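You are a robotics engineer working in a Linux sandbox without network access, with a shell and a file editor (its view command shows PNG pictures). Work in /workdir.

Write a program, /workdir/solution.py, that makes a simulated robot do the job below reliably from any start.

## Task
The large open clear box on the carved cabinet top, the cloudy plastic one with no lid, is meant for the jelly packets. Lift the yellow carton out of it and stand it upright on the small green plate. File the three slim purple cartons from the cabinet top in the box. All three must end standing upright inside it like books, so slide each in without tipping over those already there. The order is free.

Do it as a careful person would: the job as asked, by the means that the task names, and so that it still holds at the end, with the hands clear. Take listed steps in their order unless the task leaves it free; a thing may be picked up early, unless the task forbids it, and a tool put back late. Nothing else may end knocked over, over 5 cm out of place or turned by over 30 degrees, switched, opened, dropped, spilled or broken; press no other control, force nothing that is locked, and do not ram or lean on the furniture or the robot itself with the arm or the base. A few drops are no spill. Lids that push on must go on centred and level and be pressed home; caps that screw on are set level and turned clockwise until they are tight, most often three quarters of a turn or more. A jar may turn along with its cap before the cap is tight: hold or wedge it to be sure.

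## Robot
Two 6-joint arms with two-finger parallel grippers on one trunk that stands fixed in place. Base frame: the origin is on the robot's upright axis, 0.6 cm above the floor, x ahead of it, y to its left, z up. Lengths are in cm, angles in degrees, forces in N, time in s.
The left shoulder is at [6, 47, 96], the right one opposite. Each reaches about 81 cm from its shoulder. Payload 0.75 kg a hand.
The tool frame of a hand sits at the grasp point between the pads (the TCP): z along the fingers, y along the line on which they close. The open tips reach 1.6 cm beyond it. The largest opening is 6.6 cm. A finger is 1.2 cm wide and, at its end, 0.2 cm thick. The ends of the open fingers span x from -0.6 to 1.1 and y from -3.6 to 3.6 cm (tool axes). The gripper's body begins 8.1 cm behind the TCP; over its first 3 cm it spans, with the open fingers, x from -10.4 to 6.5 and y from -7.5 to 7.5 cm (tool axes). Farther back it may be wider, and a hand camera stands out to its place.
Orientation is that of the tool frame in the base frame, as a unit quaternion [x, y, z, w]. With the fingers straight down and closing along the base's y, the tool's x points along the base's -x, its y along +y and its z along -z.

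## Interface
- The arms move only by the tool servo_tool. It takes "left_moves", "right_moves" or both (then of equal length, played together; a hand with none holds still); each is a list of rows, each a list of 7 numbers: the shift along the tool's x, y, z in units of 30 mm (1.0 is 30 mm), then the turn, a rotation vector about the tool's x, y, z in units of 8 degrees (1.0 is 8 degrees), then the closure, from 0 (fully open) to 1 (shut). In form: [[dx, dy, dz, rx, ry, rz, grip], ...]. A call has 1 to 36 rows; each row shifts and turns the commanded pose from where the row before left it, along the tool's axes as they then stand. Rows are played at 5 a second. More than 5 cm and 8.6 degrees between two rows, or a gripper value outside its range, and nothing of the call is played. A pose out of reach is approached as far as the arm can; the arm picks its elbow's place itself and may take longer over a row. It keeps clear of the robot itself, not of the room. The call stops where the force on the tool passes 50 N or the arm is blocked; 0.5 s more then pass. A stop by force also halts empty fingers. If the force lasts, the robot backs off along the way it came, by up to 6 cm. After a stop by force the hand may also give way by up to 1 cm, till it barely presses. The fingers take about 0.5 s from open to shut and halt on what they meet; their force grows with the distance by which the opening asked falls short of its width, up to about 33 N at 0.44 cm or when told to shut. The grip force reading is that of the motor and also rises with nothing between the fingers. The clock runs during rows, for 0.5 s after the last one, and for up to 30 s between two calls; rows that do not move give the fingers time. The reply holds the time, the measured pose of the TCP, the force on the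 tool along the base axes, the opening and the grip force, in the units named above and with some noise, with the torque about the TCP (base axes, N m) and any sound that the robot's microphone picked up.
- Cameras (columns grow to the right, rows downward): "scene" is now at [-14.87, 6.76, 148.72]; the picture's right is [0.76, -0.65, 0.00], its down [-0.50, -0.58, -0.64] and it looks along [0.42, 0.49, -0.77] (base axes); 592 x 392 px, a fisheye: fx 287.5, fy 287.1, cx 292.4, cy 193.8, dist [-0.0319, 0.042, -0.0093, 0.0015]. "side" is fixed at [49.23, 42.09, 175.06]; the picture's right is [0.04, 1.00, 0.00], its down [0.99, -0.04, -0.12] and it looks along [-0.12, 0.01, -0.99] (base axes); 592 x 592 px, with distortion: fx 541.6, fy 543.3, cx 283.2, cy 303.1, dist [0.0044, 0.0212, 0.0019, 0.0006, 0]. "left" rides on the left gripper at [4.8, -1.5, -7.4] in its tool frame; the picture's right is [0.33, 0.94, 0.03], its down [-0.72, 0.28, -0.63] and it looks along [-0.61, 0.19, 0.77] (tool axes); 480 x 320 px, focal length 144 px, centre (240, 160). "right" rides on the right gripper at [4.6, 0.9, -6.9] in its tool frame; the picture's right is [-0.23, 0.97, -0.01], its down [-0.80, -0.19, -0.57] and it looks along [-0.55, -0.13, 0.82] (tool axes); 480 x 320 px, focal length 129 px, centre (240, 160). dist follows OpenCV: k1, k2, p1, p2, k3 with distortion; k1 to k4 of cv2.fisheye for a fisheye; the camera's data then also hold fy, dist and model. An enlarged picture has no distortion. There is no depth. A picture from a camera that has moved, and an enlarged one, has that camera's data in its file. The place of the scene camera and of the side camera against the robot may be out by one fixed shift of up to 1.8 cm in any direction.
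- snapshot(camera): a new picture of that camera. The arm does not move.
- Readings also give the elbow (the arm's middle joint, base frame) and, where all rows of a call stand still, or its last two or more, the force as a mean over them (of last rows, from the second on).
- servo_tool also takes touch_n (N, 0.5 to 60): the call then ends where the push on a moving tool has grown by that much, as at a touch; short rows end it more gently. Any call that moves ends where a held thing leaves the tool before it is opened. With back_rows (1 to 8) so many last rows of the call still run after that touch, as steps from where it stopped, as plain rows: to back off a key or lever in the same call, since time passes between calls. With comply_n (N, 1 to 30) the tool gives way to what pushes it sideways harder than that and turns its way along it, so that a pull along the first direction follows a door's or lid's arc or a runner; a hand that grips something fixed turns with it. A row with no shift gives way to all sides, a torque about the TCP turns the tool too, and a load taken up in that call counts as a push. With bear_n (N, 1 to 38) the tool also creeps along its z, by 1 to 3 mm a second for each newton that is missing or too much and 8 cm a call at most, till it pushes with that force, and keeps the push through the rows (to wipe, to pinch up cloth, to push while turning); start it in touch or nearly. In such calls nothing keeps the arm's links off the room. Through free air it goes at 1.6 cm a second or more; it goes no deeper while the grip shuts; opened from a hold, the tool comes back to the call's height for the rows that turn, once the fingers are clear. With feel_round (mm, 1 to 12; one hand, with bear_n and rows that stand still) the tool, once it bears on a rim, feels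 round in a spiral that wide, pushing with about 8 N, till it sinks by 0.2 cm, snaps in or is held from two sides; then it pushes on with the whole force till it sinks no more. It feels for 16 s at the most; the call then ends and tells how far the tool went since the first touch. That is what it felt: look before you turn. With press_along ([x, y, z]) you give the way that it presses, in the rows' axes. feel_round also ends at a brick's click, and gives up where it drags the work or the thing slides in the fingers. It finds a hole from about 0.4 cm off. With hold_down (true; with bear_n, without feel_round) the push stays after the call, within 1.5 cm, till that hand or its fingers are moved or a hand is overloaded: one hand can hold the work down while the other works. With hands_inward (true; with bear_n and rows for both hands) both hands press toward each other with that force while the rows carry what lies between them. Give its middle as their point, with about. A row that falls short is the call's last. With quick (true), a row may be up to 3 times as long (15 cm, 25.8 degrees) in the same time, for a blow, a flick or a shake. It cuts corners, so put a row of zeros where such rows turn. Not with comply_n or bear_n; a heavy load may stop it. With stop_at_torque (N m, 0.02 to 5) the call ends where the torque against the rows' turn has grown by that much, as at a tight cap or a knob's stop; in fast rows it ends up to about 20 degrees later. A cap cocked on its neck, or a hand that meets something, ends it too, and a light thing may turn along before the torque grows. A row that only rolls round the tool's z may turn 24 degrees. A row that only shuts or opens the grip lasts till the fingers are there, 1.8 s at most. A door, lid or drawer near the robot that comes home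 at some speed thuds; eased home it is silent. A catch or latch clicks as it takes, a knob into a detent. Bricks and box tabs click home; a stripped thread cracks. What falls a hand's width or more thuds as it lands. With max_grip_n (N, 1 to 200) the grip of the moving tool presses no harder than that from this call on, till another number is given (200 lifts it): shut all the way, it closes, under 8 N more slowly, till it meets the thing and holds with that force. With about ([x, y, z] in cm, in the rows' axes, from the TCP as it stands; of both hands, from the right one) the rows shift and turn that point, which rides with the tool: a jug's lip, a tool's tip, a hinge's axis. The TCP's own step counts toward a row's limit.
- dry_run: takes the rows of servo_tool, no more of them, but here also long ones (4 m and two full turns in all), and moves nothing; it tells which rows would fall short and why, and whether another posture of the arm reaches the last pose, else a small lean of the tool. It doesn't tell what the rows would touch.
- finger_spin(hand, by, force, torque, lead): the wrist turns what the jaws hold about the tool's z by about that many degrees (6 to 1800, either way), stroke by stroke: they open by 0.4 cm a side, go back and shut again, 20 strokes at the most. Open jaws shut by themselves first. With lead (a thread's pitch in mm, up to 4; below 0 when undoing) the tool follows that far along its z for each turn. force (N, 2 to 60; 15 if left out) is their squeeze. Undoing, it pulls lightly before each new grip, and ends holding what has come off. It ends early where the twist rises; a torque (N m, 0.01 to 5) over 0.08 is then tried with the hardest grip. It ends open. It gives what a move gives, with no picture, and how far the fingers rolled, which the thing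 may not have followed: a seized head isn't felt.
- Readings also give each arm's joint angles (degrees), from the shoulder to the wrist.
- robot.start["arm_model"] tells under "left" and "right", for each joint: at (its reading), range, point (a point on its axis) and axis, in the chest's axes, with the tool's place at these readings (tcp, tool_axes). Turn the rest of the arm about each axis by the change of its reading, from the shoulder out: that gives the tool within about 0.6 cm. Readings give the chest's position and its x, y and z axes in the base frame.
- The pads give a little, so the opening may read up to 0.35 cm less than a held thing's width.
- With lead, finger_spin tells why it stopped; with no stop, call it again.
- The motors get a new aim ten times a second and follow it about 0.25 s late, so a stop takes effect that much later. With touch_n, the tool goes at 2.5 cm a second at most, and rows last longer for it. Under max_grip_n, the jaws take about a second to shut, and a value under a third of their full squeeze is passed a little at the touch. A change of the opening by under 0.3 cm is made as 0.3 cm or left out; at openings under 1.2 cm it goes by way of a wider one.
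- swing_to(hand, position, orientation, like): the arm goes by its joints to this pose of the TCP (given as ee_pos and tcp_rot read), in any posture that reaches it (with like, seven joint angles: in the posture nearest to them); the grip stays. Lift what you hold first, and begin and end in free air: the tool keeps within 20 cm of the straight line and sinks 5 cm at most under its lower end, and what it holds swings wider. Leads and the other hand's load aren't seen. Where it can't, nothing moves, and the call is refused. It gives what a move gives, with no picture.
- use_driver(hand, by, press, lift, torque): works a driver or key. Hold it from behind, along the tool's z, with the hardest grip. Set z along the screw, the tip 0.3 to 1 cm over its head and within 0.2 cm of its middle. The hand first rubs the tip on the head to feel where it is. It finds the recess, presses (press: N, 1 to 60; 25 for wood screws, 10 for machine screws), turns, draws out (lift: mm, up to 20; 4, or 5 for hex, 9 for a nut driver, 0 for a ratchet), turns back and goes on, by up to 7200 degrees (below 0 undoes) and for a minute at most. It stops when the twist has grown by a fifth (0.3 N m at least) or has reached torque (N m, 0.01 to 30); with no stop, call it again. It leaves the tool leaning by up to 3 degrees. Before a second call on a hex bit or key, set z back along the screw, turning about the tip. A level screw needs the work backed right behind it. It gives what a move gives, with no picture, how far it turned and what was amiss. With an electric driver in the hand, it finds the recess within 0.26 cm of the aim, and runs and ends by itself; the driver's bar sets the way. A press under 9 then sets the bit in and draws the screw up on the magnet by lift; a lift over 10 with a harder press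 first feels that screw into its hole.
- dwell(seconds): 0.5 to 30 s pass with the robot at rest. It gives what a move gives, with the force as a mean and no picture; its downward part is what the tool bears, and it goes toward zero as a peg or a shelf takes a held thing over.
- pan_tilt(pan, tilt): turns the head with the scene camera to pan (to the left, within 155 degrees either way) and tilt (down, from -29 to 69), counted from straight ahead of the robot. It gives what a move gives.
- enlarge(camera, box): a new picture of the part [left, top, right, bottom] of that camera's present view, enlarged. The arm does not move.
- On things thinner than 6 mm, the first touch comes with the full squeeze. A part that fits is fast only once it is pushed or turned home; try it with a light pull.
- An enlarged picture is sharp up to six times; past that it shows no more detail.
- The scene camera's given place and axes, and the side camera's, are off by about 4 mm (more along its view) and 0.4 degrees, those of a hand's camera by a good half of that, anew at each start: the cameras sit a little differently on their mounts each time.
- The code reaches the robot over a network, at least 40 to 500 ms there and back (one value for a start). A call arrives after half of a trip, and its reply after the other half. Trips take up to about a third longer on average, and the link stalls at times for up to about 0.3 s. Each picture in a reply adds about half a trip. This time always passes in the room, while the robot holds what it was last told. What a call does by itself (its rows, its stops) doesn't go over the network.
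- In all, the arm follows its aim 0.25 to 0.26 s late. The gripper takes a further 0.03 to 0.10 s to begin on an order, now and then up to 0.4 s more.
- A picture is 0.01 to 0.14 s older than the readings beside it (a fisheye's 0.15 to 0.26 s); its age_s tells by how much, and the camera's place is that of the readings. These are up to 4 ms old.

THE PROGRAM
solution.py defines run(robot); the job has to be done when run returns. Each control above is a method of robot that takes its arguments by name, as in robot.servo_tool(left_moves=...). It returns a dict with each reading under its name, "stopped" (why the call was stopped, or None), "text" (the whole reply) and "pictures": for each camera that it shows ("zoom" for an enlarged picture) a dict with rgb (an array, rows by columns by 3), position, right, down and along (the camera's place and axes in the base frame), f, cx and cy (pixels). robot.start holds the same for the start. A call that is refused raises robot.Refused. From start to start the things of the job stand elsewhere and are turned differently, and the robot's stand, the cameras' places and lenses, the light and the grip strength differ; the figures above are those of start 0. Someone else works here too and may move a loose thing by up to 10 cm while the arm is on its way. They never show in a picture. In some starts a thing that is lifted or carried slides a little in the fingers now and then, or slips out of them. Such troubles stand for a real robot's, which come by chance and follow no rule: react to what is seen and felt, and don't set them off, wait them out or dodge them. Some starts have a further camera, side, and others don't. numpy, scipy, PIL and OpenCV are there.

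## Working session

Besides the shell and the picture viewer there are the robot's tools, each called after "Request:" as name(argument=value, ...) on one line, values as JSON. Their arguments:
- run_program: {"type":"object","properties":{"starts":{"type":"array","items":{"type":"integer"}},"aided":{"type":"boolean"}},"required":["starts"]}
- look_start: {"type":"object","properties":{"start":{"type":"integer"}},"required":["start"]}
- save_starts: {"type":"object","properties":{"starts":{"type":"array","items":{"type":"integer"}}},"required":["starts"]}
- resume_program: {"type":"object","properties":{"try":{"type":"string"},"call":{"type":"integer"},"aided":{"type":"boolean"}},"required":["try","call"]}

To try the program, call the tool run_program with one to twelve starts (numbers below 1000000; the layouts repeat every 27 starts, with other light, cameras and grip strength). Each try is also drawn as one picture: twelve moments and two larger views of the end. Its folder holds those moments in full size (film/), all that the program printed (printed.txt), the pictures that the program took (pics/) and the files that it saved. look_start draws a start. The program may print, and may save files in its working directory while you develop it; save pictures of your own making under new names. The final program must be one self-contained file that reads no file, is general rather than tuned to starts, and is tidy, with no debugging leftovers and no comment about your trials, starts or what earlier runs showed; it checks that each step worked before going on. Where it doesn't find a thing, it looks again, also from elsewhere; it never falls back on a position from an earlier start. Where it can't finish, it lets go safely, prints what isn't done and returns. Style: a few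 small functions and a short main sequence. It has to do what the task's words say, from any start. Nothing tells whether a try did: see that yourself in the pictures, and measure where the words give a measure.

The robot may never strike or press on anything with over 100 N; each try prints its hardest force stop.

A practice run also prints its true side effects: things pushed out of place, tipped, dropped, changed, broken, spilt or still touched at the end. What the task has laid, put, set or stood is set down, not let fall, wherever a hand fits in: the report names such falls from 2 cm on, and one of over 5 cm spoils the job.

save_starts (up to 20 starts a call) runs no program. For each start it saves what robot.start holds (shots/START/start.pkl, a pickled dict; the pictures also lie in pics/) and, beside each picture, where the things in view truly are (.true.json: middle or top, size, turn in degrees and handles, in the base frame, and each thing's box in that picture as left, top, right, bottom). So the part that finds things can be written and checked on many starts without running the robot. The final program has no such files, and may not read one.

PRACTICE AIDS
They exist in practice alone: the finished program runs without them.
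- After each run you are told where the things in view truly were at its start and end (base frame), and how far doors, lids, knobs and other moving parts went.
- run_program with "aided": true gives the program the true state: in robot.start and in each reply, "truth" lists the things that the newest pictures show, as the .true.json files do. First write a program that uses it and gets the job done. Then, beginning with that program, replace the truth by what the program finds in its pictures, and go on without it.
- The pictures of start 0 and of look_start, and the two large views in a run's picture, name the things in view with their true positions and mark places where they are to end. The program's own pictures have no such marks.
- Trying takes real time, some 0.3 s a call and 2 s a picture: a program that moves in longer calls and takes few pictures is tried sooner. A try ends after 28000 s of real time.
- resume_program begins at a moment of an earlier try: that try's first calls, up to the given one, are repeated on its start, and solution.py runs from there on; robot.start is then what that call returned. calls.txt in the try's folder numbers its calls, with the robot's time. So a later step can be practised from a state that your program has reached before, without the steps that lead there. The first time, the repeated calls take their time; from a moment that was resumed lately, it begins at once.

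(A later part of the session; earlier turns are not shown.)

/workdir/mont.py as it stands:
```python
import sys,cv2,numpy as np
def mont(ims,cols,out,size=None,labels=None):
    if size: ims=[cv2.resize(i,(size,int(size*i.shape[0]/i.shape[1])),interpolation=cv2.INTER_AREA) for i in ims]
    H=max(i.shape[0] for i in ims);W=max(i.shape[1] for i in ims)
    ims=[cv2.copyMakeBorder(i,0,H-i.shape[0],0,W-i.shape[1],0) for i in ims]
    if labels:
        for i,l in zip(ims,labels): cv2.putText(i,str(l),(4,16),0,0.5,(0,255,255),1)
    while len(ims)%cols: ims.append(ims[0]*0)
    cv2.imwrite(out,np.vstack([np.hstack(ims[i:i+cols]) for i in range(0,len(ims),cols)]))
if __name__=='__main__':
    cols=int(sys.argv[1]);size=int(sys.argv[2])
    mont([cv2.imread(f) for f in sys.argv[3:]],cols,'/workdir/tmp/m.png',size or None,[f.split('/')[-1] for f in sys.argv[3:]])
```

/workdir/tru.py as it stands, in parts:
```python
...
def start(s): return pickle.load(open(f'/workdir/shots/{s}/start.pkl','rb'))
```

Request:
run_program(starts=[12,13,14,16,17,18,20,21,22,25,26,43], aided=true)

```text
start 12: the program ran to its end; ended at 10 s after 13 calls; force stops 0; side effects: none; picture: runs/006_start12/film.png
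truly, at the start (base frame, cm): dried mango box middle [53.6, -18.7, 75.6], turned 177.0 degrees; small plate middle [60.7, 14.7, 67.9], turned 24.0 degrees; jelly powder box middle [43.8, 3.0, 72.6], turned -98.0 degrees; jelly powder box middle [47.8, -56.3, 72.6], turned 28.0 degrees; jelly powder box middle [54.5, -43.4, 72.6], turned -97.0 degrees; food box middle [53.6, -18.7, 72.9], turned -93.0 degrees
truly, at the end (base frame, cm): dried mango box middle [53.6, -18.7, 75.6], turned 177.0 degrees; small plate middle [60.7, 14.7, 67.9], turned 24.0 degrees; jelly powder box middle [43.8, 3.0, 72.6], turned -98.0 degrees; food box top [53.6, -18.7, 67.3], turned -93.0 degrees; jelly powder box middle [47.8, -56.3, 72.6], turned 28.0 degrees; jelly powder box middle [54.5, -43.4, 72.6], turned -97.0 degrees

start 13: the program ran to its end; ended at 10 s after 13 calls; force stops 0; side effects: none; picture: runs/006_start13/film.png
truly, at the start (base frame, cm): dried mango box middle [51.5, 12.2, 81.5], turned -176.0 degrees; small plate middle [53.5, 44.3, 73.3], turned -65.0 degrees; jelly powder box middle [54.0, 29.1, 78.3], turned 20.0 degrees; jelly powder box middle [55.6, -25.9, 78.3], turned 23.0 degrees; jelly powder box middle [59.6, -6.9, 78.3], turned 136.0 degrees; food box middle [51.5, 12.2, 78.6], turned -86.0 degrees
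truly, at the end (base frame, cm): dried mango box middle [51.5, 12.2, 81.5], turned -176.0 degrees; small plate middle [53.5, 44.3, 73.3], turned -65.0 degrees; jelly powder box middle [54.0, 29.1, 78.3], turned 20.0 degrees; jelly powder box middle [55.6, -25.9, 78.3], turned 23.0 degrees; jelly powder box middle [59.6, -6.9, 78.3], turned 136.0 degrees

start 14: the program ran to its end; ended at 11 s after 13 calls; force stops 0; side effects: none; picture: runs/006_start14/film.png
truly, at the start (base frame, cm): dried mango box middle [49.6, -5.7, 76.1], turned 175.0 degrees; small plate middle [51.9, 26.1, 68.4], turned 110.0 degrees; jelly powder box middle [62.1, 9.9, 73.1], turned 6.0 degrees; food box top [49.6, -5.7, 67.9], turned -95.0 degrees; jelly powder box middle [53.0, -42.8, 73.1], turned 40.0 degrees; jelly powder box middle [59.0, -30.1, 73.1], turned -80.0 degrees; food box middle [49.6, -5.7, 73.4], turned -95.0 degrees; lid middle [69.0, 22.5, 82.3], turned -100.0 degrees; deodorant can middle [69.0, 22.5, 75.4], turned -100.0 degrees; vase middle [41.8, -61.3, 77.8], turned 140.0 degrees
truly, at the end (base frame, cm): dried mango box middle [49.6, -5.7, 76.1], turned 175.0 degrees; small plate middle [51.9, 26.1, 68.4], turned 110.0 degrees; jelly powder box middle [62.1, 9.9, 73.1], turned 6.0 degrees; food box top [49.6, -5.7, 67.9], turned -95.0 degrees; jelly powder box middle [53.0, -42.8, 73.1], turned 40.0 degrees; jelly powder box middle [59.0, -30.1, 73.1], turned -80.0 degrees

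start 16: the program ran to its end; ended at 12 s after 13 calls; force stops 0; side effects: none; picture: runs/006_start16/film.png
truly, at the start (base frame, cm): dried mango box middle [38.7, 52.6, 75.5], turned -134.0 degrees; small plate middle [8.4, 72.2, 67.9], turned 134.0 degrees; jelly powder box middle [25.6, 59.0, 72.5], turned 43.0 degrees; jelly powder box middle [66.4, 29.6, 72.5], turned 176.0 degrees; jelly powder box middle [50.8, 40.5, 72.5], turned -42.0 degrees; food box middle [38.7, 52.6, 72.9], turned -44.0 degrees
truly, at the end (base frame, cm): dried mango box middle [38.7, 52.6, 75.5], turned -134.0 degrees; small plate middle [8.4, 72.2, 67.9], turned 134.0 degrees; jelly powder box middle [25.6, 59.0, 72.5], turned 43.0 degrees; jelly powder box middle [66.4, 29.6, 72.5], turned 176.0 degrees; jelly powder box middle [50.8, 40.5, 72.5], turned -42.0 degrees

start 17: the program ran to its end; ended at 7 s after 13 calls; force stops 0; side effects: none; picture: runs/006_start17/film.png
truly, at the start (base frame, cm): dried mango box middle [47.8, 13.4, 75.3], turned 180.0 degrees; small plate middle [48.6, 43.7, 67.8], turned 170.0 degrees; jelly powder box middle [44.0, 30.6, 72.4], turned 163.0 degrees; food box top [47.8, 13.4, 67.2], turned -90.0 degrees; jelly powder box middle [50.8, -27.1, 72.4], turned 168.0 degrees; jelly powder box middle [47.7, -5.6, 72.4], turned 79.0 degrees; food box middle [47.8, 13.4, 72.7], turned -90.0 degrees; sesame oil bottle middle [64.3, -17.8, 78.4], turned -56.0 degrees
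truly, at the end (base frame, cm): dried mango box middle [47.8, 13.4, 75.3], turned 180.0 degrees; small plate middle [48.6, 43.7, 67.8], turned 170.0 degrees; jelly powder box middle [44.0, 30.6, 72.4], turned 163.0 degrees; food box top [47.8, 13.4, 67.2], turned -90.0 degrees; jelly powder box middle [50.8, -27.1, 72.4], turned 168.0 degrees; jelly powder box middle [47.7, -5.6, 72.4], turned 79.0 degrees

start 18: the program ran to its end; ended at 11 s after 13 calls; force stops 0; side effects: none; picture: runs/006_start18/film.png
truly, at the start (base frame, cm): dried mango box middle [49.5, 3.3, 73.1], turned -174.0 degrees; small plate middle [46.0, 39.0, 65.7], turned -178.0 degrees; jelly powder box middle [50.2, 20.2, 70.2], turned -1.0 degrees; food box top [49.5, 3.3, 65.2], turned -84.0 degrees; jelly powder box middle [53.6, -22.6, 70.2], turned 115.0 degrees; jelly powder box middle [54.6, -15.1, 70.2], turned 173.0 degrees; food box middle [49.5, 3.3, 70.5], turned -84.0 degrees; red wine bottle middle [67.1, -34.9, 78.4], turned -18.0 degrees; salted plums jar middle [63.0, 30.8, 70.7], turned 164.0 degrees; vase middle [60.5, -48.4, 74.7], turned -178.0 degrees
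truly, at the end (base frame, cm): dried mango box middle [49.5, 3.3, 73.1], turned -174.0 degrees; small plate middle [46.0, 39.0, 65.7], turned -178.0 degrees; jelly powder box middle [50.2, 20.2, 70.2], turned -1.0 degrees; jelly powder box middle [53.6, -22.6, 70.2], turned 115.0 degrees; jelly powder box middle [54.6, -15.1, 70.2], turned 173.0 degrees

start 20: the program ran to its end; ended at 12 s after 13 calls; force stops 0; side effects: none; picture: runs/006_start20/film.png
truly, at the start (base frame, cm): dried mango box middle [35.7, 3.9, 64.5], turned 178.0 degrees; small plate middle [42.2, 31.2, 57.9], turned -67.0 degrees; jelly powder box middle [34.8, 18.5, 61.9], turned 175.0 degrees; food box top [35.7, 3.9, 57.4], turned -92.0 degrees; jelly powder box middle [39.5, -23.1, 61.9], turned 37.0 degrees; jelly powder box middle [42.5, -14.0, 61.9], turned 124.0 degrees; food box middle [35.7, 3.9, 62.2], turned -92.0 degrees; kitchen roll middle [49.2, 48.9, 65.3], turned -63.0 degrees; vase middle [42.9, -45.6, 65.9], turned 128.0 degrees
truly, at the end (base frame, cm): dried mango box middle [35.7, 3.9, 64.5], turned 178.0 degrees; small plate middle [42.2, 31.2, 57.9], turned -67.0 degrees; jelly powder box middle [34.8, 18.5, 61.9], turned 175.0 degrees; food box top [35.7, 3.9, 57.4], turned -92.0 degrees; jelly powder box middle [39.5, -23.1, 61.9], turned 37.0 degrees; jelly powder box middle [42.5, -14.0, 61.9], turned 124.0 degrees

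start 21: the program ran to its end; ended at 8 s after 13 calls; force stops 0; side effects: none; picture: runs/006_start21/film.png
truly, at the start (base frame, cm): dried mango box middle [56.2, 20.2, 79.8], turned -179.0 degrees; small plate middle [52.5, 50.6, 71.7], turned 63.0 degrees; jelly powder box middle [49.9, 36.4, 76.7], turned 36.0 degrees; jelly powder box middle [56.6, -21.4, 76.7], turned 19.0 degrees; jelly powder box middle [61.6, -9.1, 76.7], turned 22.0 degrees; food box middle [56.2, 20.2, 77.0], turned -89.0 degrees
truly, at the end (base frame, cm): dried mango box middle [56.2, 20.2, 79.8], turned -179.0 degrees; small plate middle [52.5, 50.6, 71.7], turned 63.0 degrees; jelly powder box middle [49.9, 36.4, 76.7], turned 36.0 degrees; food box top [56.2, 20.2, 71.1], turned -89.0 degrees; jelly powder box middle [56.6, -21.4, 76.7], turned 19.0 degrees; jelly powder box middle [61.6, -9.1, 76.7], turned 22.0 degrees

start 22: the program ran to its end; ended at 7 s after 13 calls; force stops 0; side effects: none; picture: runs/006_start22/film.png
truly, at the start (base frame, cm): dried mango box middle [60.8, 12.9, 72.5], turned -175.0 degrees; small plate middle [47.7, 45.3, 65.2], turned 176.0 degrees; jelly powder box middle [56.2, 28.8, 69.7], turned -174.0 degrees; jelly powder box middle [64.6, -26.8, 69.7], turned 64.0 degrees; jelly powder box middle [50.5, -13.3, 69.7], turned -63.0 degrees; food box middle [60.8, 12.9, 70.0], turned -85.0 degrees; lotus seeds jar middle [68.6, -9.8, 70.0], turned 105.0 degrees; vase middle [65.9, -39.4, 74.1], turned -145.0 degrees
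truly, at the end (base frame, cm): dried mango box middle [60.8, 12.9, 72.5], turned -175.0 degrees; small plate middle [47.7, 45.3, 65.2], turned 176.0 degrees; jelly powder box middle [56.2, 28.8, 69.7], turned -174.0 degrees; jelly powder box middle [64.6, -26.8, 69.7], turned 64.0 degrees; jelly powder box middle [50.5, -13.3, 69.7], turned -63.0 degrees

start 25: the program ran to its end; ended at 13 s after 13 calls; force stops 0; side effects: none; picture: runs/006_start25/film.png
truly, at the start (base frame, cm): dried mango box middle [54.5, -9.1, 80.2], turned 173.0 degrees; small plate middle [64.3, 22.5, 72.0], turned 0.0 degrees; jelly powder box middle [57.6, 7.6, 77.0], turned 177.0 degrees; jelly powder box middle [59.9, -35.0, 77.0], turned -105.0 degrees; jelly powder box middle [50.2, -30.8, 77.0], turned -172.0 degrees; food box middle [54.5, -9.1, 77.3], turned -97.0 degrees
truly, at the end (base frame, cm): dried mango box middle [54.5, -9.1, 80.2], turned 173.0 degrees; small plate middle [64.3, 22.5, 72.0], turned 0.0 degrees; jelly powder box middle [57.6, 7.6, 77.0], turned 177.0 degrees; food box top [54.5, -9.1, 71.4], turned -97.0 degrees; jelly powder box middle [59.9, -35.0, 77.0], turned -105.0 degrees; jelly powder box middle [50.2, -30.8, 77.0], turned -172.0 degrees

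start 26: the program ran to its end; ended at 11 s after 13 calls; force stops 0; side effects: none; picture: runs/006_start26/film.png
truly, at the start (base frame, cm): dried mango box middle [50.5, -10.2, 68.0], turned 175.0 degrees; small plate middle [55.8, 26.6, 61.1], turned 67.0 degrees; jelly powder box middle [50.6, 6.3, 65.3], turned 54.0 degrees; food box top [50.5, -10.2, 60.6], turned -95.0 degrees; jelly powder box middle [58.5, -39.0, 65.3], turned 75.0 degrees; jelly powder box middle [47.5, -38.7, 65.3], turned -122.0 degrees; food box middle [50.5, -10.2, 65.6], turned -95.0 degrees; vase middle [45.0, -58.8, 69.5], turned 179.0 degrees
truly, at the end (base frame, cm): dried mango box middle [50.5, -10.2, 68.0], turned 175.0 degrees; small plate middle [55.8, 26.6, 61.1], turned 67.0 degrees; jelly powder box middle [50.6, 6.3, 65.3], turned 54.0 degrees; food box top [50.5, -10.2, 60.6], turned -95.0 degrees; jelly powder box middle [58.5, -39.0, 65.3], turned 75.0 degrees; jelly powder box middle [47.5, -38.7, 65.3], turned -122.0 degrees

start 43: the program ran to its end; ended at 13 s after 13 calls; force stops 0; side effects: none; picture: runs/006_start43/film.png
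truly, at the start (base frame, cm): dried mango box middle [38.7, 52.6, 75.5], turned -134.0 degrees; small plate middle [8.4, 72.2, 67.9], turned 134.0 degrees; jelly powder box middle [25.6, 59.0, 72.5], turned 43.0 degrees; food box top [38.7, 52.6, 67.3], turned -44.0 degrees; jelly powder box middle [66.4, 29.6, 72.5], turned 176.0 degrees; jelly powder box middle [50.8, 40.5, 72.5], turned -42.0 degrees; food box middle [38.7, 52.6, 72.9], turned -44.0 degrees
truly, at the end (base frame, cm): dried mango box middle [38.7, 52.6, 75.5], turned -134.0 degrees; small plate middle [8.4, 72.2, 67.9], turned 134.0 degrees; jelly powder box middle [25.6, 59.0, 72.5], turned 43.0 degrees; jelly powder box middle [66.4, 29.6, 72.5], turned 176.0 degrees; jelly powder box middle [50.8, 40.5, 72.5], turned -42.0 degrees
```

```bash
cd /workdir && cat > data.py <<'E'
import pickle,glob,re
def surveys():
    out={}
    for f in glob.glob('/workdir/runs/00[56]_start*/log.pkl'):
        out[int(re.search(r'start(\d+)',f)[1])]=f
    return dict(sorted(out.items()))
def load(f): return pickle.load(open(f,'rb'))
E
python3 -c "
from data import *
from mont import *
ims=[];lab=[]
for s,f in surveys().items():
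    p=[l[2] for l in load(f) if l[0]=='wide'][0]
    ims.append(p['rgb'][150:400,:,::-1].copy());lab.append(s)
mont(ims,3,'tmp/m.png',None,lab)
"
```

```text
(no output)
```

View /workdir/tmp/m.png

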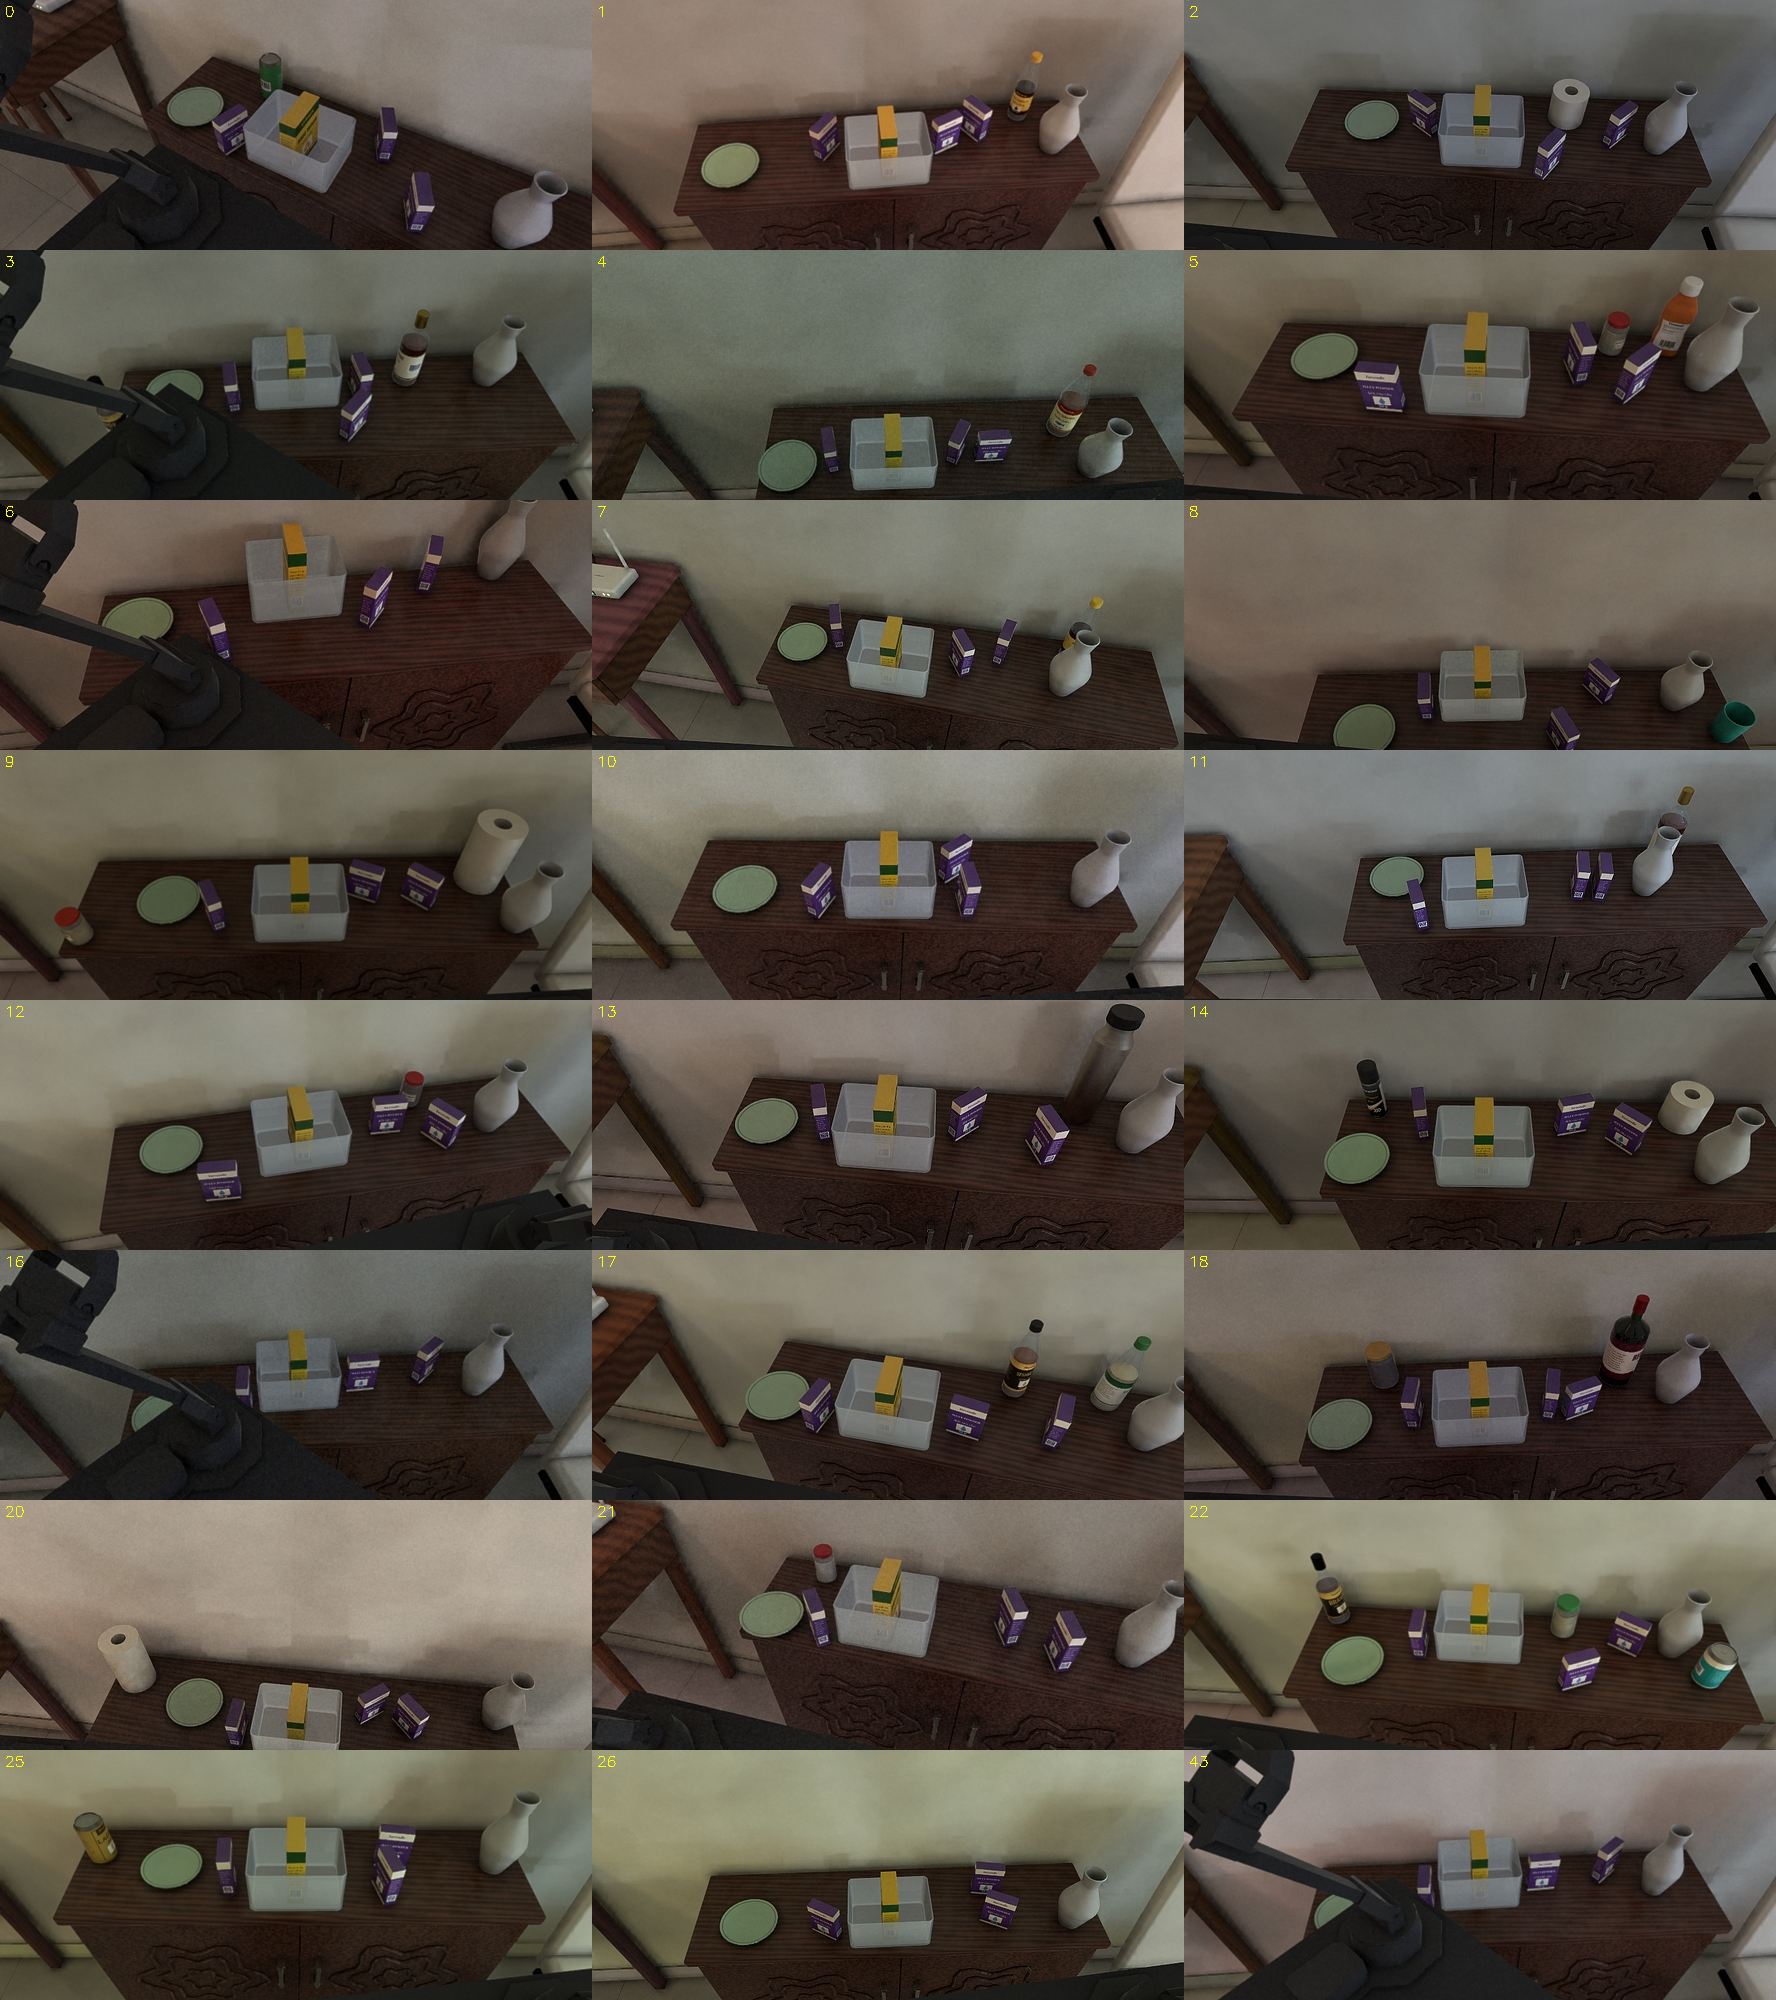

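```bash
cd /workdir && cat > e2.py <<'E'
from data import *
import numpy as np,cv2
from scipy import ndimage as ni
def proj(p,X):
    q=(np.array(X)-p['position'])@np.array([p['right'],p['down'],p['along']]).T
    return q[...,:2]/q[...,2:]*p['f']+[p['cx'],p['cy']]
np.set_printoptions(precision=2,suppress=True,linewidth=200)
for s,f in surveys().items():
    l=[l for l in load(f) if l[0]=='wide'][0];p=l[2];T=l[4]
    im=np.log(cv2.GaussianBlur(p['rgb'].astype(np.float32),(0,0),.8)+4)
    F=np.dstack([im.mean(2),im[...,0]-im[...,1],im[...,2]-im[...,1]])
    w=np.median(F[F[...,0]>np.percentile(F[...,0],65)],0);F=F-w
    def at(X,r=2):
        u,v=proj(p,X).astype(int);return F[v-r:v+r+1,u-r:u+r+1].reshape(-1,3)
    g=lambda n:[t for t in T if t['name'].startswith(n)][0]
    y=g('dried');a=at([*y['centre'][:2],y['foot_top_z'][1]],12);ye=np.median(a[a[:,2]<-.4],0)
    j=g('jelly');a=at([*j['centre'][:2],j['foot_top_z'][1]],10);pu=np.median(a[a[:,2]>.35],0)
    a=at(g('small')['centre'],14);pl=np.median(a[a[:,0]>-.5],0)
    bx=np.median(at(np.array(y['centre'])+[-7,5,-4],3),0)
    a=at(g('small')['centre'],60);wd=np.median(a[(a[:,0]<-.6)&(a[:,1]>.15)],0)
    print(s,'w',w,'ye',ye,'pu',pu,'pl',pl,'bx',bx,'wd',wd,'blk',np.median(F[-20:].reshape(-1,3),0))
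E
python3 e2.py
```

```text
0 w [ 4.91  0.07 -0.07] ye [-0.44  0.18 -0.78] pu [-0.92  0.27  0.53] pl [-0.35 -0.14 -0.11] bx [-0.19 -0.05  0.1 ] wd [-1.4   0.29 -0.11] blk [-1.51 -0.02  0.08]
1 w [ 4.94  0.12 -0.09] ye [-0.22  0.24 -0.8 ] pu [-0.76  0.28  0.5 ] pl [-0.14 -0.14 -0.21] bx [-0.02 -0.06  0.05] wd [-1.18  0.33 -0.1 ] blk [-1.31 -0.01  0.06]
2 w [ 4.77 -0.01 -0.01] ye [-0.29  0.19 -0.77] pu [-0.86  0.28  0.42] pl [-0.23 -0.1  -0.14] bx [-0.1  -0.03  0.07] wd [-1.28  0.31 -0.15] blk [-1.34  0.01  0.08]
3 w [ 4.71 -0.03 -0.1 ] ye [-0.28  0.15 -0.82] pu [-0.8   0.28  0.45] pl [-0.27 -0.11 -0.13] bx [ 0.02 -0.04  0.07] wd [-1.36  0.25 -0.15] blk [-1.36 -0.04  0.04]
4 w [ 4.76 -0.07 -0.1 ] ye [-0.29  0.16 -0.85] pu [-0.79  0.28  0.45] pl [-0.28 -0.11 -0.12] bx [-0.12 -0.02  0.07] wd [-1.33  0.24 -0.14] blk [-1.35 -0.01  0.08]
5 w [ 4.73  0.06 -0.14] ye [-0.25  0.19 -0.74] pu [-0.7   0.27  0.56] pl [-0.17 -0.14 -0.13] bx [ 0.   -0.07  0.1 ] wd [-1.18  0.31 -0.08] blk [-1.39 -0.03  0.11]
6 w [ 4.72  0.12 -0.11] ye [-0.34  0.26 -1.  ] pu [-0.72  0.33  0.62] pl [-0.2  -0.15 -0.23] bx [-0.05 -0.08  0.07] wd [-1.26  0.36 -0.12] blk [-1.34 -0.04  0.07]
7 w [ 4.87 -0.01 -0.11] ye [-0.31  0.2  -0.85] pu [-0.81  0.3   0.46] pl [-0.24 -0.12 -0.18] bx [-0.13 -0.04  0.06] wd [-1.25  0.29 -0.13] blk [-1.3  -0.    0.09]
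8 w [ 4.72  0.08 -0.12] ye [-0.32  0.23 -0.85] pu [-0.85  0.26  0.52] pl [-0.39 -0.15 -0.18] bx [-0.06 -0.08  0.05] wd [-1.36  0.27 -0.13] blk [-1.38 -0.02  0.05]
9 w [ 4.75  0.03 -0.16] ye [-0.54  0.21 -1.09] pu [-0.93  0.33  0.56] pl [-0.4  -0.15 -0.17] bx [-0.25 -0.05  0.09] wd [-1.48  0.35 -0.2 ] blk [-1.52 -0.    0.07]
10 w [ 5.04  0.01 -0.07] ye [-0.5   0.24 -1.  ] pu [-0.86  0.34  0.58] pl [-0.32 -0.13 -0.15] bx [-0.21 -0.02  0.11] wd [-1.41  0.38 -0.14] blk [-1.51  0.    0.09]
11 w [ 4.93 -0.03  0.01] ye [-0.28  0.2  -0.79] pu [-0.72  0.27  0.48] pl [-0.26 -0.12 -0.17] bx [-0.08 -0.05  0.05] wd [-1.23  0.27 -0.13] blk [-1.29 -0.01  0.06]
12 w [ 4.98  0.01 -0.1 ] ye [-0.45  0.19 -0.74] pu [-0.9   0.27  0.53] pl [-0.4  -0.13 -0.14] bx [-0.22 -0.05  0.1 ] wd [-1.39  0.29 -0.1 ] blk [-1.48 -0.04  0.09]
13 w [ 4.9   0.08 -0.07] ye [-0.34  0.17 -0.8 ] pu [-0.84  0.28  0.46] pl [-0.26 -0.14 -0.17] bx [-0.11 -0.06  0.06] wd [-1.33  0.29 -0.15] blk [-1.38 -0.02  0.07]
14 w [ 4.69  0.02 -0.1 ] ye [-0.28  0.21 -1.01] pu [-0.76  0.31  0.51] pl [-0.15 -0.17 -0.22] bx [-0.05 -0.06  0.04] wd [-1.29  0.35 -0.16] blk [-1.33 -0.02  0.07]
16 w [ 4.7  -0.02 -0.04] ye [-0.34  0.17 -0.98] pu [-0.79  0.31  0.49] pl [-0.17 -0.13 -0.14] bx [ 0.   -0.03  0.07] wd [-1.38  0.3  -0.26] blk [-1.27  0.03  0.08]
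17 w [ 4.95  0.02 -0.12] ye [-0.38  0.23 -0.75] pu [-0.84  0.29  0.56] pl [-0.33 -0.12 -0.14] bx [-0.16 -0.04  0.09] wd [-1.38  0.31 -0.07] blk [-1.48  0.    0.09]
18 w [ 4.74  0.06 -0.06] ye [-0.32  0.23 -0.73] pu [-0.8   0.28  0.55] pl [-0.25 -0.13 -0.11] bx [-0.12 -0.05  0.11] wd [-1.36  0.31 -0.05] blk [-1.39  0.    0.13]
20 w [ 5.09  0.07 -0.1 ] ye [-0.56  0.17 -0.73] pu [-1.14  0.26  0.38] pl [nan nan nan] bx [-1.35 -0.01  0.02] wd [-1.58  0.24 -0.14] blk [-1.55  0.02  0.05]
21 w [ 4.85  0.07 -0.09] ye [-0.19  0.16 -0.64] pu [-0.72  0.22  0.47] pl [-0.13 -0.14 -0.15] bx [-0.01 -0.06  0.06] wd [-1.25  0.29 -0.07] blk [-1.33 -0.05  0.05]
22 w [ 5.05  0.01 -0.15] ye [-0.51  0.22 -1.07] pu [-0.9   0.35  0.55] pl [-0.36 -0.15 -0.18] bx [-0.18 -0.04  0.1 ] wd [-1.41  0.35 -0.17] blk [-1.52  0.01  0.09]
25 w [ 4.96 -0.01 -0.19] ye [-0.42  0.16 -0.83] pu [-0.88  0.27  0.51] pl [-0.31 -0.15 -0.14] bx [-0.2  -0.07  0.09] wd [-1.38  0.3  -0.15] blk [-1.46 -0.01  0.12]
26 w [ 5.05 -0.02 -0.18] ye [-0.6   0.22 -1.03] pu [-1.    0.36  0.59] pl [-0.45 -0.14 -0.14] bx [-0.4  -0.03  0.11] wd [-1.53  0.34 -0.16] blk [-1.55 -0.01  0.14]
43 w [ 5.03  0.05 -0.03] ye [-0.52  0.17 -0.95] pu [-0.99  0.25  0.49] pl [-0.37 -0.18 -0.18] bx [-0.18 -0.08  0.05] wd [-1.52  0.29 -0.2 ] blk [-1.46 -0.04  0.04]
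numpy/_core/fromnumeric.py:3860: RuntimeWarning: Mean of empty slice.
  return _methods._mean(a, axis=axis, dtype=dtype,
numpy/_core/_methods.py:136: RuntimeWarning: invalid value encountered in divide
  ret = um.true_divide(
```

```bash
mkdir -p /workdir/src && cd /workdir && cat > src/a_head.py <<'E'
"""Stands the yellow carton on the green plate and files the three purple cartons in the clear box.

Every round looks at the cabinet top afresh, plans the next transfer and carries it out. A carton
that no arm can take all the way is stood on a free spot first. Lengths are in cm, angles in degrees.
"""
from dataclasses import dataclass, replace

import cv2
import numpy as np
from scipy import ndimage
from scipy.optimize import least_squares
from scipy.spatial.transform import Rotation

UP = np.array([0.0, 0.0, 1.0])
SIDES = np.array([[1.0, 0, 0], [0, 1, 0], [-1, 0, 0], [0, -1, 0]])

# Usual length, width and height of the things; the pictures give the sizes at hand.
USUAL = {"purple": np.array([8.0, 3.0, 11.2]), "yellow": np.array([11.0, 4.0, 16.3]),
         "box": np.array([21.4, 15.4, 11.8]), "plate": np.array([15.3, 15.3, 1.9])}
# A carton's printed band: its colour, and its upper and lower edge as shares of the height.
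BANDS = {"purple": ("cream", 0.02, 0.20), "yellow": ("green", 0.02, 0.20)}
BOX_FLOOR, PLATE_FLOOR = 0.45, 0.9


class Trouble(Exception):
    """A step did not go as it should."""


# ---------------------------------------------------------------- geometry

def frame(place=(0, 0, 0), turn=None):
    """Poses as 4 x 4 matrices, from places and a Rotation."""
    axes = np.eye(3) if turn is None else turn.as_matrix()
    pose = np.zeros(np.broadcast_shapes(np.shape(place)[:-1], axes.shape[:-2]) + (4, 4))
    pose[..., :3, :3], pose[..., :3, 3], pose[..., 3, 3] = axes, place, 1
    return pose


def spin(vector):
    return Rotation.from_rotvec(vector, degrees=True)


def upright(place, yaw):
    return frame(place, spin(np.multiply.outer(yaw, UP)))


def about(pivot, vector):
    """The turn by a rotation vector about a point."""
    return frame(pivot, spin(vector)) @ frame(-pivot)


def carry(pose, points):
    """Points given in the frame of one or many poses, in the base frame."""
    return points @ np.swapaxes(pose[..., :3, :3], -1, -2) + pose[..., None, :3, 3]


def turn_of(pose):
    return Rotation.from_matrix(pose[..., :3, :3]).as_rotvec(degrees=True)


def norm(vector):
    return np.linalg.norm(vector, axis=-1)


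def unit(vector):
    return vector / (norm(vector)[..., None] + 1e-9)


def grid(*values):
    """Every combination of the values, one to a row."""
    return np.stack(np.meshgrid(*values, indexing="ij"), -1).reshape(-1, len(values)).astype(float)


def ramp(value, low, high):
    return np.clip((value - low) / (high - low), 0, 1)


@dataclass(eq=False)
class Thing:
    """An upright block, known by the middle of its top."""
    kind: str
    top: np.ndarray
    yaw: float
    size: np.ndarray

    @property
    def pose(self):
        return upright(self.top, self.yaw)

    def corners(self):
        if self.kind == "plate":
            return carry(self.pose, ring(16) * self.size / 2)
        return carry(self.pose, grid([-0.5, 0.5], [-0.5, 0.5], [0, -1]) * self.size)

    def beside(self, points):
        """How far points lie outside the ground plan; below zero inside it."""
        local = (points - self.top) @ self.pose[:3, :2]
        if self.kind == "plate":
            return norm(local) - self.size[0] / 2
        beyond = abs(local) - self.size[:2] / 2
        return norm(np.maximum(beyond, 0)) + np.minimum(beyond.max(-1), 0)

    def distance(self, points):
        """How far points are from the thing; of the box only the walls count."""
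        aside, above = self.beside(points), points[..., 2] - self.top[2]
        if self.kind == "box":
            aside = abs(aside + 0.2) - 0.2
        return np.where((aside > 0) & (above > 0), np.hypot(aside, above), np.maximum(aside, above))


def ring(count):
    angles = np.arange(count) * 2 * np.pi / count
    return np.column_stack([np.cos(angles), np.sin(angles), np.zeros(count)])


E
cat > src/b_see.py <<'E'
# ---------------------------------------------------------------- seeing

class View:
    """An undistorted picture with its camera, and how well each pixel matches each colour."""

    def __init__(self, picture, shift=0.0, white=None):
        self.eye = np.array(picture["position"]) + shift
        self.axes = np.array([picture["right"], picture["down"], picture["along"]])
        self.focal, self.centre = picture["f"], np.array([picture["cx"], picture["cy"]]) - 0.5
        self.rgb = cv2.GaussianBlur(np.asarray(picture["rgb"], np.float32), (0, 0), 0.7)
        red, green, blue = np.log(self.rgb + 4).transpose(2, 0, 1)
        tones = np.dstack([(red + green + blue) / 3, red - green, blue - green])
        if white is None:
            plain = tones[norm(tones[..., 1:]) <= max(0.4, norm(tones[..., 1:]).min())]
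            white = np.median(plain[plain[:, 0] >= np.percentile(plain[:, 0], 70)], axis=0)
        self.white = white
        self.colours = colour_maps(*(tones - white).transpose(2, 0, 1))

    def project(self, points):
        local = (points - self.eye) @ self.axes.T
        return local[..., :2] / np.maximum(local[..., 2:], 0.1) * self.focal + self.centre

    def onto(self, pixels, height):
        """Where the rays of pixels meet a level plane."""
        rays = np.column_stack([(pixels - self.centre) / self.focal, np.ones(len(pixels))]) @ self.axes
        return self.eye + rays * (height - self.eye[2]) / np.minimum(rays[:, 2:], -1e-3)

    def match(self, colour, points, outside=0.0):
        return sample(self.colours[colour], self.project(points), outside)

    def cover(self, things, margin):
        """The pixels that things take up, with a margin in cm."""
        mask = np.zeros(self.rgb.shape[:2], np.uint8)
        for thing in things:
            grown = replace(thing, top=thing.top + margin * UP * (thing.kind != "plate"), size=thing.size + 2 * margin)
            cv2.fillConvexPoly(mask, cv2.convexHull(self.project(grown.corners()).round().astype(np.int32)), 1)
        return mask > 0


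def sample(image, pixels, outside=0.0):
    return ndimage.map_coordinates(image, [pixels[..., 1], pixels[..., 0]], order=1, cval=outside)


def colour_maps(light, red, blue):
    """Matches from 0 to 1, from the logarithms of brightness, redness and blueness against the wall's."""
    bright = ramp(light, -0.95, -0.6)
    return {"purple": ramp(blue, 0.17, 0.35) * ramp(red, 0.03, 0.13),
            "yellow": ramp(-blue, 0.35, 0.55) * ramp(red, -0.05, 0.07) * ramp(-red, -0.6, -0.45) * ramp(light, -1.5, -1.2),
            "cream": bright * ramp(-blue, -0.2, -0.05) * ramp(blue, -0.55, -0.4),
            "green": ramp(-red, 0.15, 0.3),
            "plate": bright * ramp(-red, 0.04, 0.08) * ramp(-blue, 0.01, 0.07) * ramp(red, -0.4, -0.3),
            "box": bright * ramp(blue, -0.08, 0.0) * ramp(-blue, -0.3, -0.2) * ramp(-red, -0.15, -0.08),
            "wall": bright * ramp(-np.hypot(red, blue), -0.25, -0.15),
            "wood": (1 - bright) * ramp(red, 0.1, 0.18) * ramp(-blue, -0.15, -0.05) * ramp(blue, -0.6, -0.45),
            "robot": ramp(-light, 0.75, 0.95) * ramp(-abs(red), -0.16, -0.1) * ramp(-abs(blue - 0.07), -0.22, -0.15)}


def likeness(view, kind, size, poses):
    """How well the picture agrees with a thing at each of the poses: 1 at best."""
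    def mean(colour, points, weights=None):
        points = carry(poses, points)
        seen = (1 - 0.9 * view.match("robot", points, 1.0)) * (1 if weights is None else weights) + 1e-6
        return (view.match(colour, points) * seen).sum(-1) / seen.sum(-1)

    if kind == "plate":
        rim = ring(20) * size / 2
        return mean(kind, np.vstack([0.88 * rim, 0.5 * rim[::2]])) - mean(kind, 1.12 * rim)
    normals = np.repeat(SIDES, [3, 6, 3, 6], axis=0)
    shares = np.concatenate([np.linspace(-0.3, 0.3, 3), np.linspace(-0.42, 0.42, 6)] * 2)
    rim = (normals / 2 + shares[:, None] * np.cross(UP, normals)) * size
    eye = carry(np.linalg.inv(poses), view.eye[None])
    facing = np.maximum((unit(eye - rim) * normals).sum(-1) - 0.15, 0)
    if kind == "box":
        outline = rim - (facing > 0)[..., None] * size[2] * UP
        return (mean(kind, outline - 0.9 * normals) + mean(kind, rim - size[2] / 2 * UP, facing)) / 2 \
            - 0.5 * mean(kind, outline + 0.9 * normals)
    band, upper, lower = BANDS[kind]
    face = grid(np.linspace(-0.43, 0.43, 6), [-0.33, 0, 0.33], [0]) * size
    unbanded = 1 - mean(band, rim - (upper + lower) / 2 * size[2] * UP, facing)
    return mean(kind, face) - 0.6 * mean(kind, rim + 0.6 * normals) - 0.6 * unbanded * ramp(facing.max(-1), 0, 0.2)


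def search(view, kind, size, heights, allowed, yaws=range(0, 180, 10), taken=()):
    """The most likely thing with its top at one of the heights and at an allowed place, and its likeness."""
    mask = (view.colours[kind] > 0.5) & ~view.cover(taken, 0.2)
    pixels = np.argwhere(ndimage.binary_erosion(mask))[:, ::-1]
    step, spread = (0.5, [0]) if kind in BANDS else (1.0, np.arange(-6, 7, 3))
    best = None, -np.inf
    for height in heights:
        cells = np.unique(np.round(view.onto(pixels, height)[:, :2] / step), axis=0)
        cells = np.unique((cells[:, None] + grid(spread, spread)).reshape(-1, 2), axis=0)
        tops = np.column_stack([cells * step, np.full(len(cells), height)])
        tops = tops[allowed(tops)]
        for yaw in yaws if len(tops) else ():
            scores = likeness(view, kind, size, upright(tops, yaw))
            if scores.max() > best[1]:
                best = Thing(kind, tops[scores.argmax()], float(yaw), size), scores.max()
    return best


def edges(kind, size, eye):
    """Short strokes along the borders of a thing's colour as seen from an eye, in shares of its size.

    In a picture each stroke has the colour on its left."""
    if kind == "plate":
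        rim = ring(120) / 2
        return np.stack([rim, np.roll(rim, -1, axis=0)], 1)
    facing = (unit(eye - SIDES * size / 2) * SIDES).sum(-1)
    lines = []
    for index, side in enumerate(SIDES):
        first, last = (side - np.cross(UP, side)) / 2, (side + np.cross(UP, side)) / 2
        if facing[index] <= 0:
            lines.append((first, last))
        elif kind == "box":
            lines.append((first - UP, last - UP))
        else:
            upper, lower = np.outer(BANDS[kind][1:], UP)
            if facing[index] > 0.12:
                lines += [(first - upper, last - upper), (last - lower, first - lower)]
                lines.append((first - HEM * UP, last - HEM * UP))
            if facing[index - 1] <= 0:
                lines.append((first - lower, first - HEM * UP))
            if facing[(index + 1) % 4] <= 0:
                lines.append((last - HEM * UP, last - lower))
    shares = np.linspace(0.12, 0.86, 14)[:, None, None] + [[0], [0.02]]
    return np.concatenate([start + shares * (end - start) for start, end in lines])


def trace(view, kind, strokes, reach):
    """Seeks the colour's border across each stroke: where it is, the normals, and where it was found or hidden."""
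    ends = view.project(strokes)
    outward = unit(ends[:, 1] - ends[:, 0]) @ [[0, 1], [-1, 0]]
    span = np.clip(reach * view.focal / norm(strokes[:, 0] - view.eye), 1.5, 40)[:, None]
    offsets = np.arange(-span.max() - 3, span.max() + 3.1, 0.5)
    pixels = ends.mean(1)[:, None] + offsets[:, None] * outward[:, None]
    colour, robot = sample(view.colours[kind], pixels), sample(view.colours["robot"], pixels, 1.0)
    contrast = norm(np.stack([np.gradient(sample(view.rgb[..., c], pixels), axis=1) for c in range(3)], -1))[:, 5:-5]
    drop = (colour[:, :-10] - colour[:, 10:]) * (1 - robot[:, 10:])
    strength = np.maximum(drop, 0) * contrast * ramp(-abs(offsets[5:-5]) / span, -1.3, 0)
    rows, peak = np.arange(len(strokes)), strength.argmax(1)
    near = contrast ** 4 * (abs(np.arange(contrast.shape[1]) - peak[:, None]) <= 3) + 1e-9
    offset = (near * offsets[5:-5]).sum(1) / near.sum(1)
    found = (drop[rows, peak] > 0.4) & (strength[rows, peak] > 0) & (abs(offset) <= span[:, 0])
    hidden = ~found & (robot[:, abs(offsets) <= 3].max(1) > 0.5)
    return ends.mean(1) + offset[:, None] * outward, outward, found, hidden


def fit(view, kind, model, spread, reaches=(0.9, 0.5, 0.25)):
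    """Fits model(changes) -> (pose, size) to the picture; spread is how large each change is likely to be.

    Gives the changes, and the shares of the borders that were found and that the robot hides."""
    spread = np.array(spread, float)

    def placed(scaled):
        pose, size = model(scaled * spread)
        return carry(pose, strokes * size)

    def misfit(scaled):
        gaps = ((view.project(placed(scaled).mean(1)) - border) * outward).sum(-1)[found]
        return np.concatenate([np.sign(gaps) * np.sqrt(np.log1p((gaps / slack) ** 2)) * slack, scaled])

    scaled = np.zeros(len(spread))
    for reach in reaches:
        pose, size = model(scaled * spread)
        strokes = edges(kind, size, carry(np.linalg.inv(pose), view.eye[None]))
        border, outward, found, hidden = trace(view, kind, placed(scaled), reach)
        slack = max(0.6, 0.25 * reach * view.focal / norm(pose[:3, 3] - view.eye))
        scaled = least_squares(misfit, scaled, method="lm", max_nfev=200).x
    return scaled * spread, found.mean(), hidden.mean()


def refine(view, thing, stretch=0.0):
    """The thing fitted to the picture in place, yaw and, by about the share stretch, size; and the share found."""
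    def changed(by):
        sizes = by[[3, 3, 5]] if thing.kind == "plate" else by[3:]
        return Thing(thing.kind, thing.top + [by[0], by[1], 0], thing.yaw + by[2], thing.size * (1 + sizes))

    def model(by):
        return changed(by).pose, changed(by).size

    by, found, _ = fit(view, thing.kind, model, [1, 1, 8, *np.broadcast_to(stretch, 3)],
                       (0.9, 0.5, 0.25) if thing.kind in BANDS else (1.6, 0.8, 0.4))
    return changed(by), found


E
echo "HEM=0.92" >> src/a_head.py
cat > e3.py <<'E'
exec(open('src/a_head.py').read()+open('src/b_see.py').read())
from data import *
from mont import mont
import time
np.set_printoptions(precision=2,suppress=True,linewidth=200)
ims=[]
for s in (5,17,0):
    L=load(surveys()[s]);T=[l for l in L if l[0]=='wide'][0][4]
    wide=View([l for l in L if l[0]=='wide'][0][2])
    js=[t for t in T if t['name'][:5]=='jelly']+[t for t in T if t['name'][:5]=='dried']
    for t,l in zip(js,[l for l in L if l[0]=='jelly']+[l for l in L if l[0]=='box']):
        kind='purple' if t['name'][0]=='j' else 'yellow'
        v=View(l[2],white=wide.white);c=np.array(t['centre'])
        t0=time.time()
        th,sc=search(v,kind,np.array(t['size']),[t['foot_top_z'][1]],lambda p:norm(p[:,:2]-c[:2])<5)
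        t1=time.time()
        r,fo=refine(v,th,0.03)
        print(s,kind,round(sc,2),r.top[:2]-c[:2],round((r.yaw-t['yaw']+90)%180-90,1),r.size/t['size'],round(fo,2),round(t1-t0,2),round(time.time()-t1,2))
        eye=carry(np.linalg.inv(r.pose),v.eye[None])[0]
        side=SIDES[np.argmax(SIDES@eye*[1,2,1,2])]
        g=grid(np.linspace(.05,-1.05,441),np.linspace(-.6,.6,120))
        P=(side/2+g[:,1:]*np.cross(UP,side)+g[:,:1]*UP)*np.array(t['size'])*r.size[0]/t['size'][0]
        px=v.project(carry(r.pose,P)).reshape(441,120,2).astype(np.float32)
        im=cv2.remap(l[2]['rgb'][...,::-1],px,None,1)
        for k in range(11): im[20+40*k,:10]=(0,255,255)
        ims.append(im)
mont(ims,12,'tmp/m.png')
E
python3 e3.py
```

```text
5 purple 1.0 [0.46 1.31] -0.3 [1.01 0.96 1.04] 0.99 0.04 0.02
5 purple 0.97 [0.7 0.5] -0.3 [0.97 0.99 1.11] 0.99 0.04 0.02
5 purple 1.0 [0.69 0.66] 1.1 [0.98 0.99 1.11] 0.88 0.04 0.03
5 yellow 1.0 [0.7  0.98] 0.2 [0.98 1.   1.08] 0.74 0.04 0.02
17 purple 1.0 [0.4  0.26] 0.3 [1.   0.97 1.03] 0.98 0.04 0.02
17 purple 0.98 [ 0.   -0.58] -0.6 [0.99 0.99 1.1 ] 0.95 0.03 0.02
17 purple 1.0 [ 0.11 -0.3 ] -0.2 [1.02 0.96 1.03] 0.99 0.04 0.02
17 yellow 0.96 [ 0.52 -0.03] -0.8 [0.99 1.   1.07] 0.77 0.04 0.01
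0 purple 0.93 [ 0.29 -0.45] -0.8 [1.01 0.97 1.05] 0.89 0.03 0.02
0 purple 1.0 [ 0.32 -1.38] 0.1 [1.   1.01 1.12] 0.96 0.04 0.02
0 purple 0.98 [ 0.53 -1.12] -0.0 [0.99 1.01 1.04] 0.84 0.04 0.02
0 yellow 0.93 [ 0.58 -0.72] -1.3 [1.   0.99 1.06] 0.79 0.04 0.02
```

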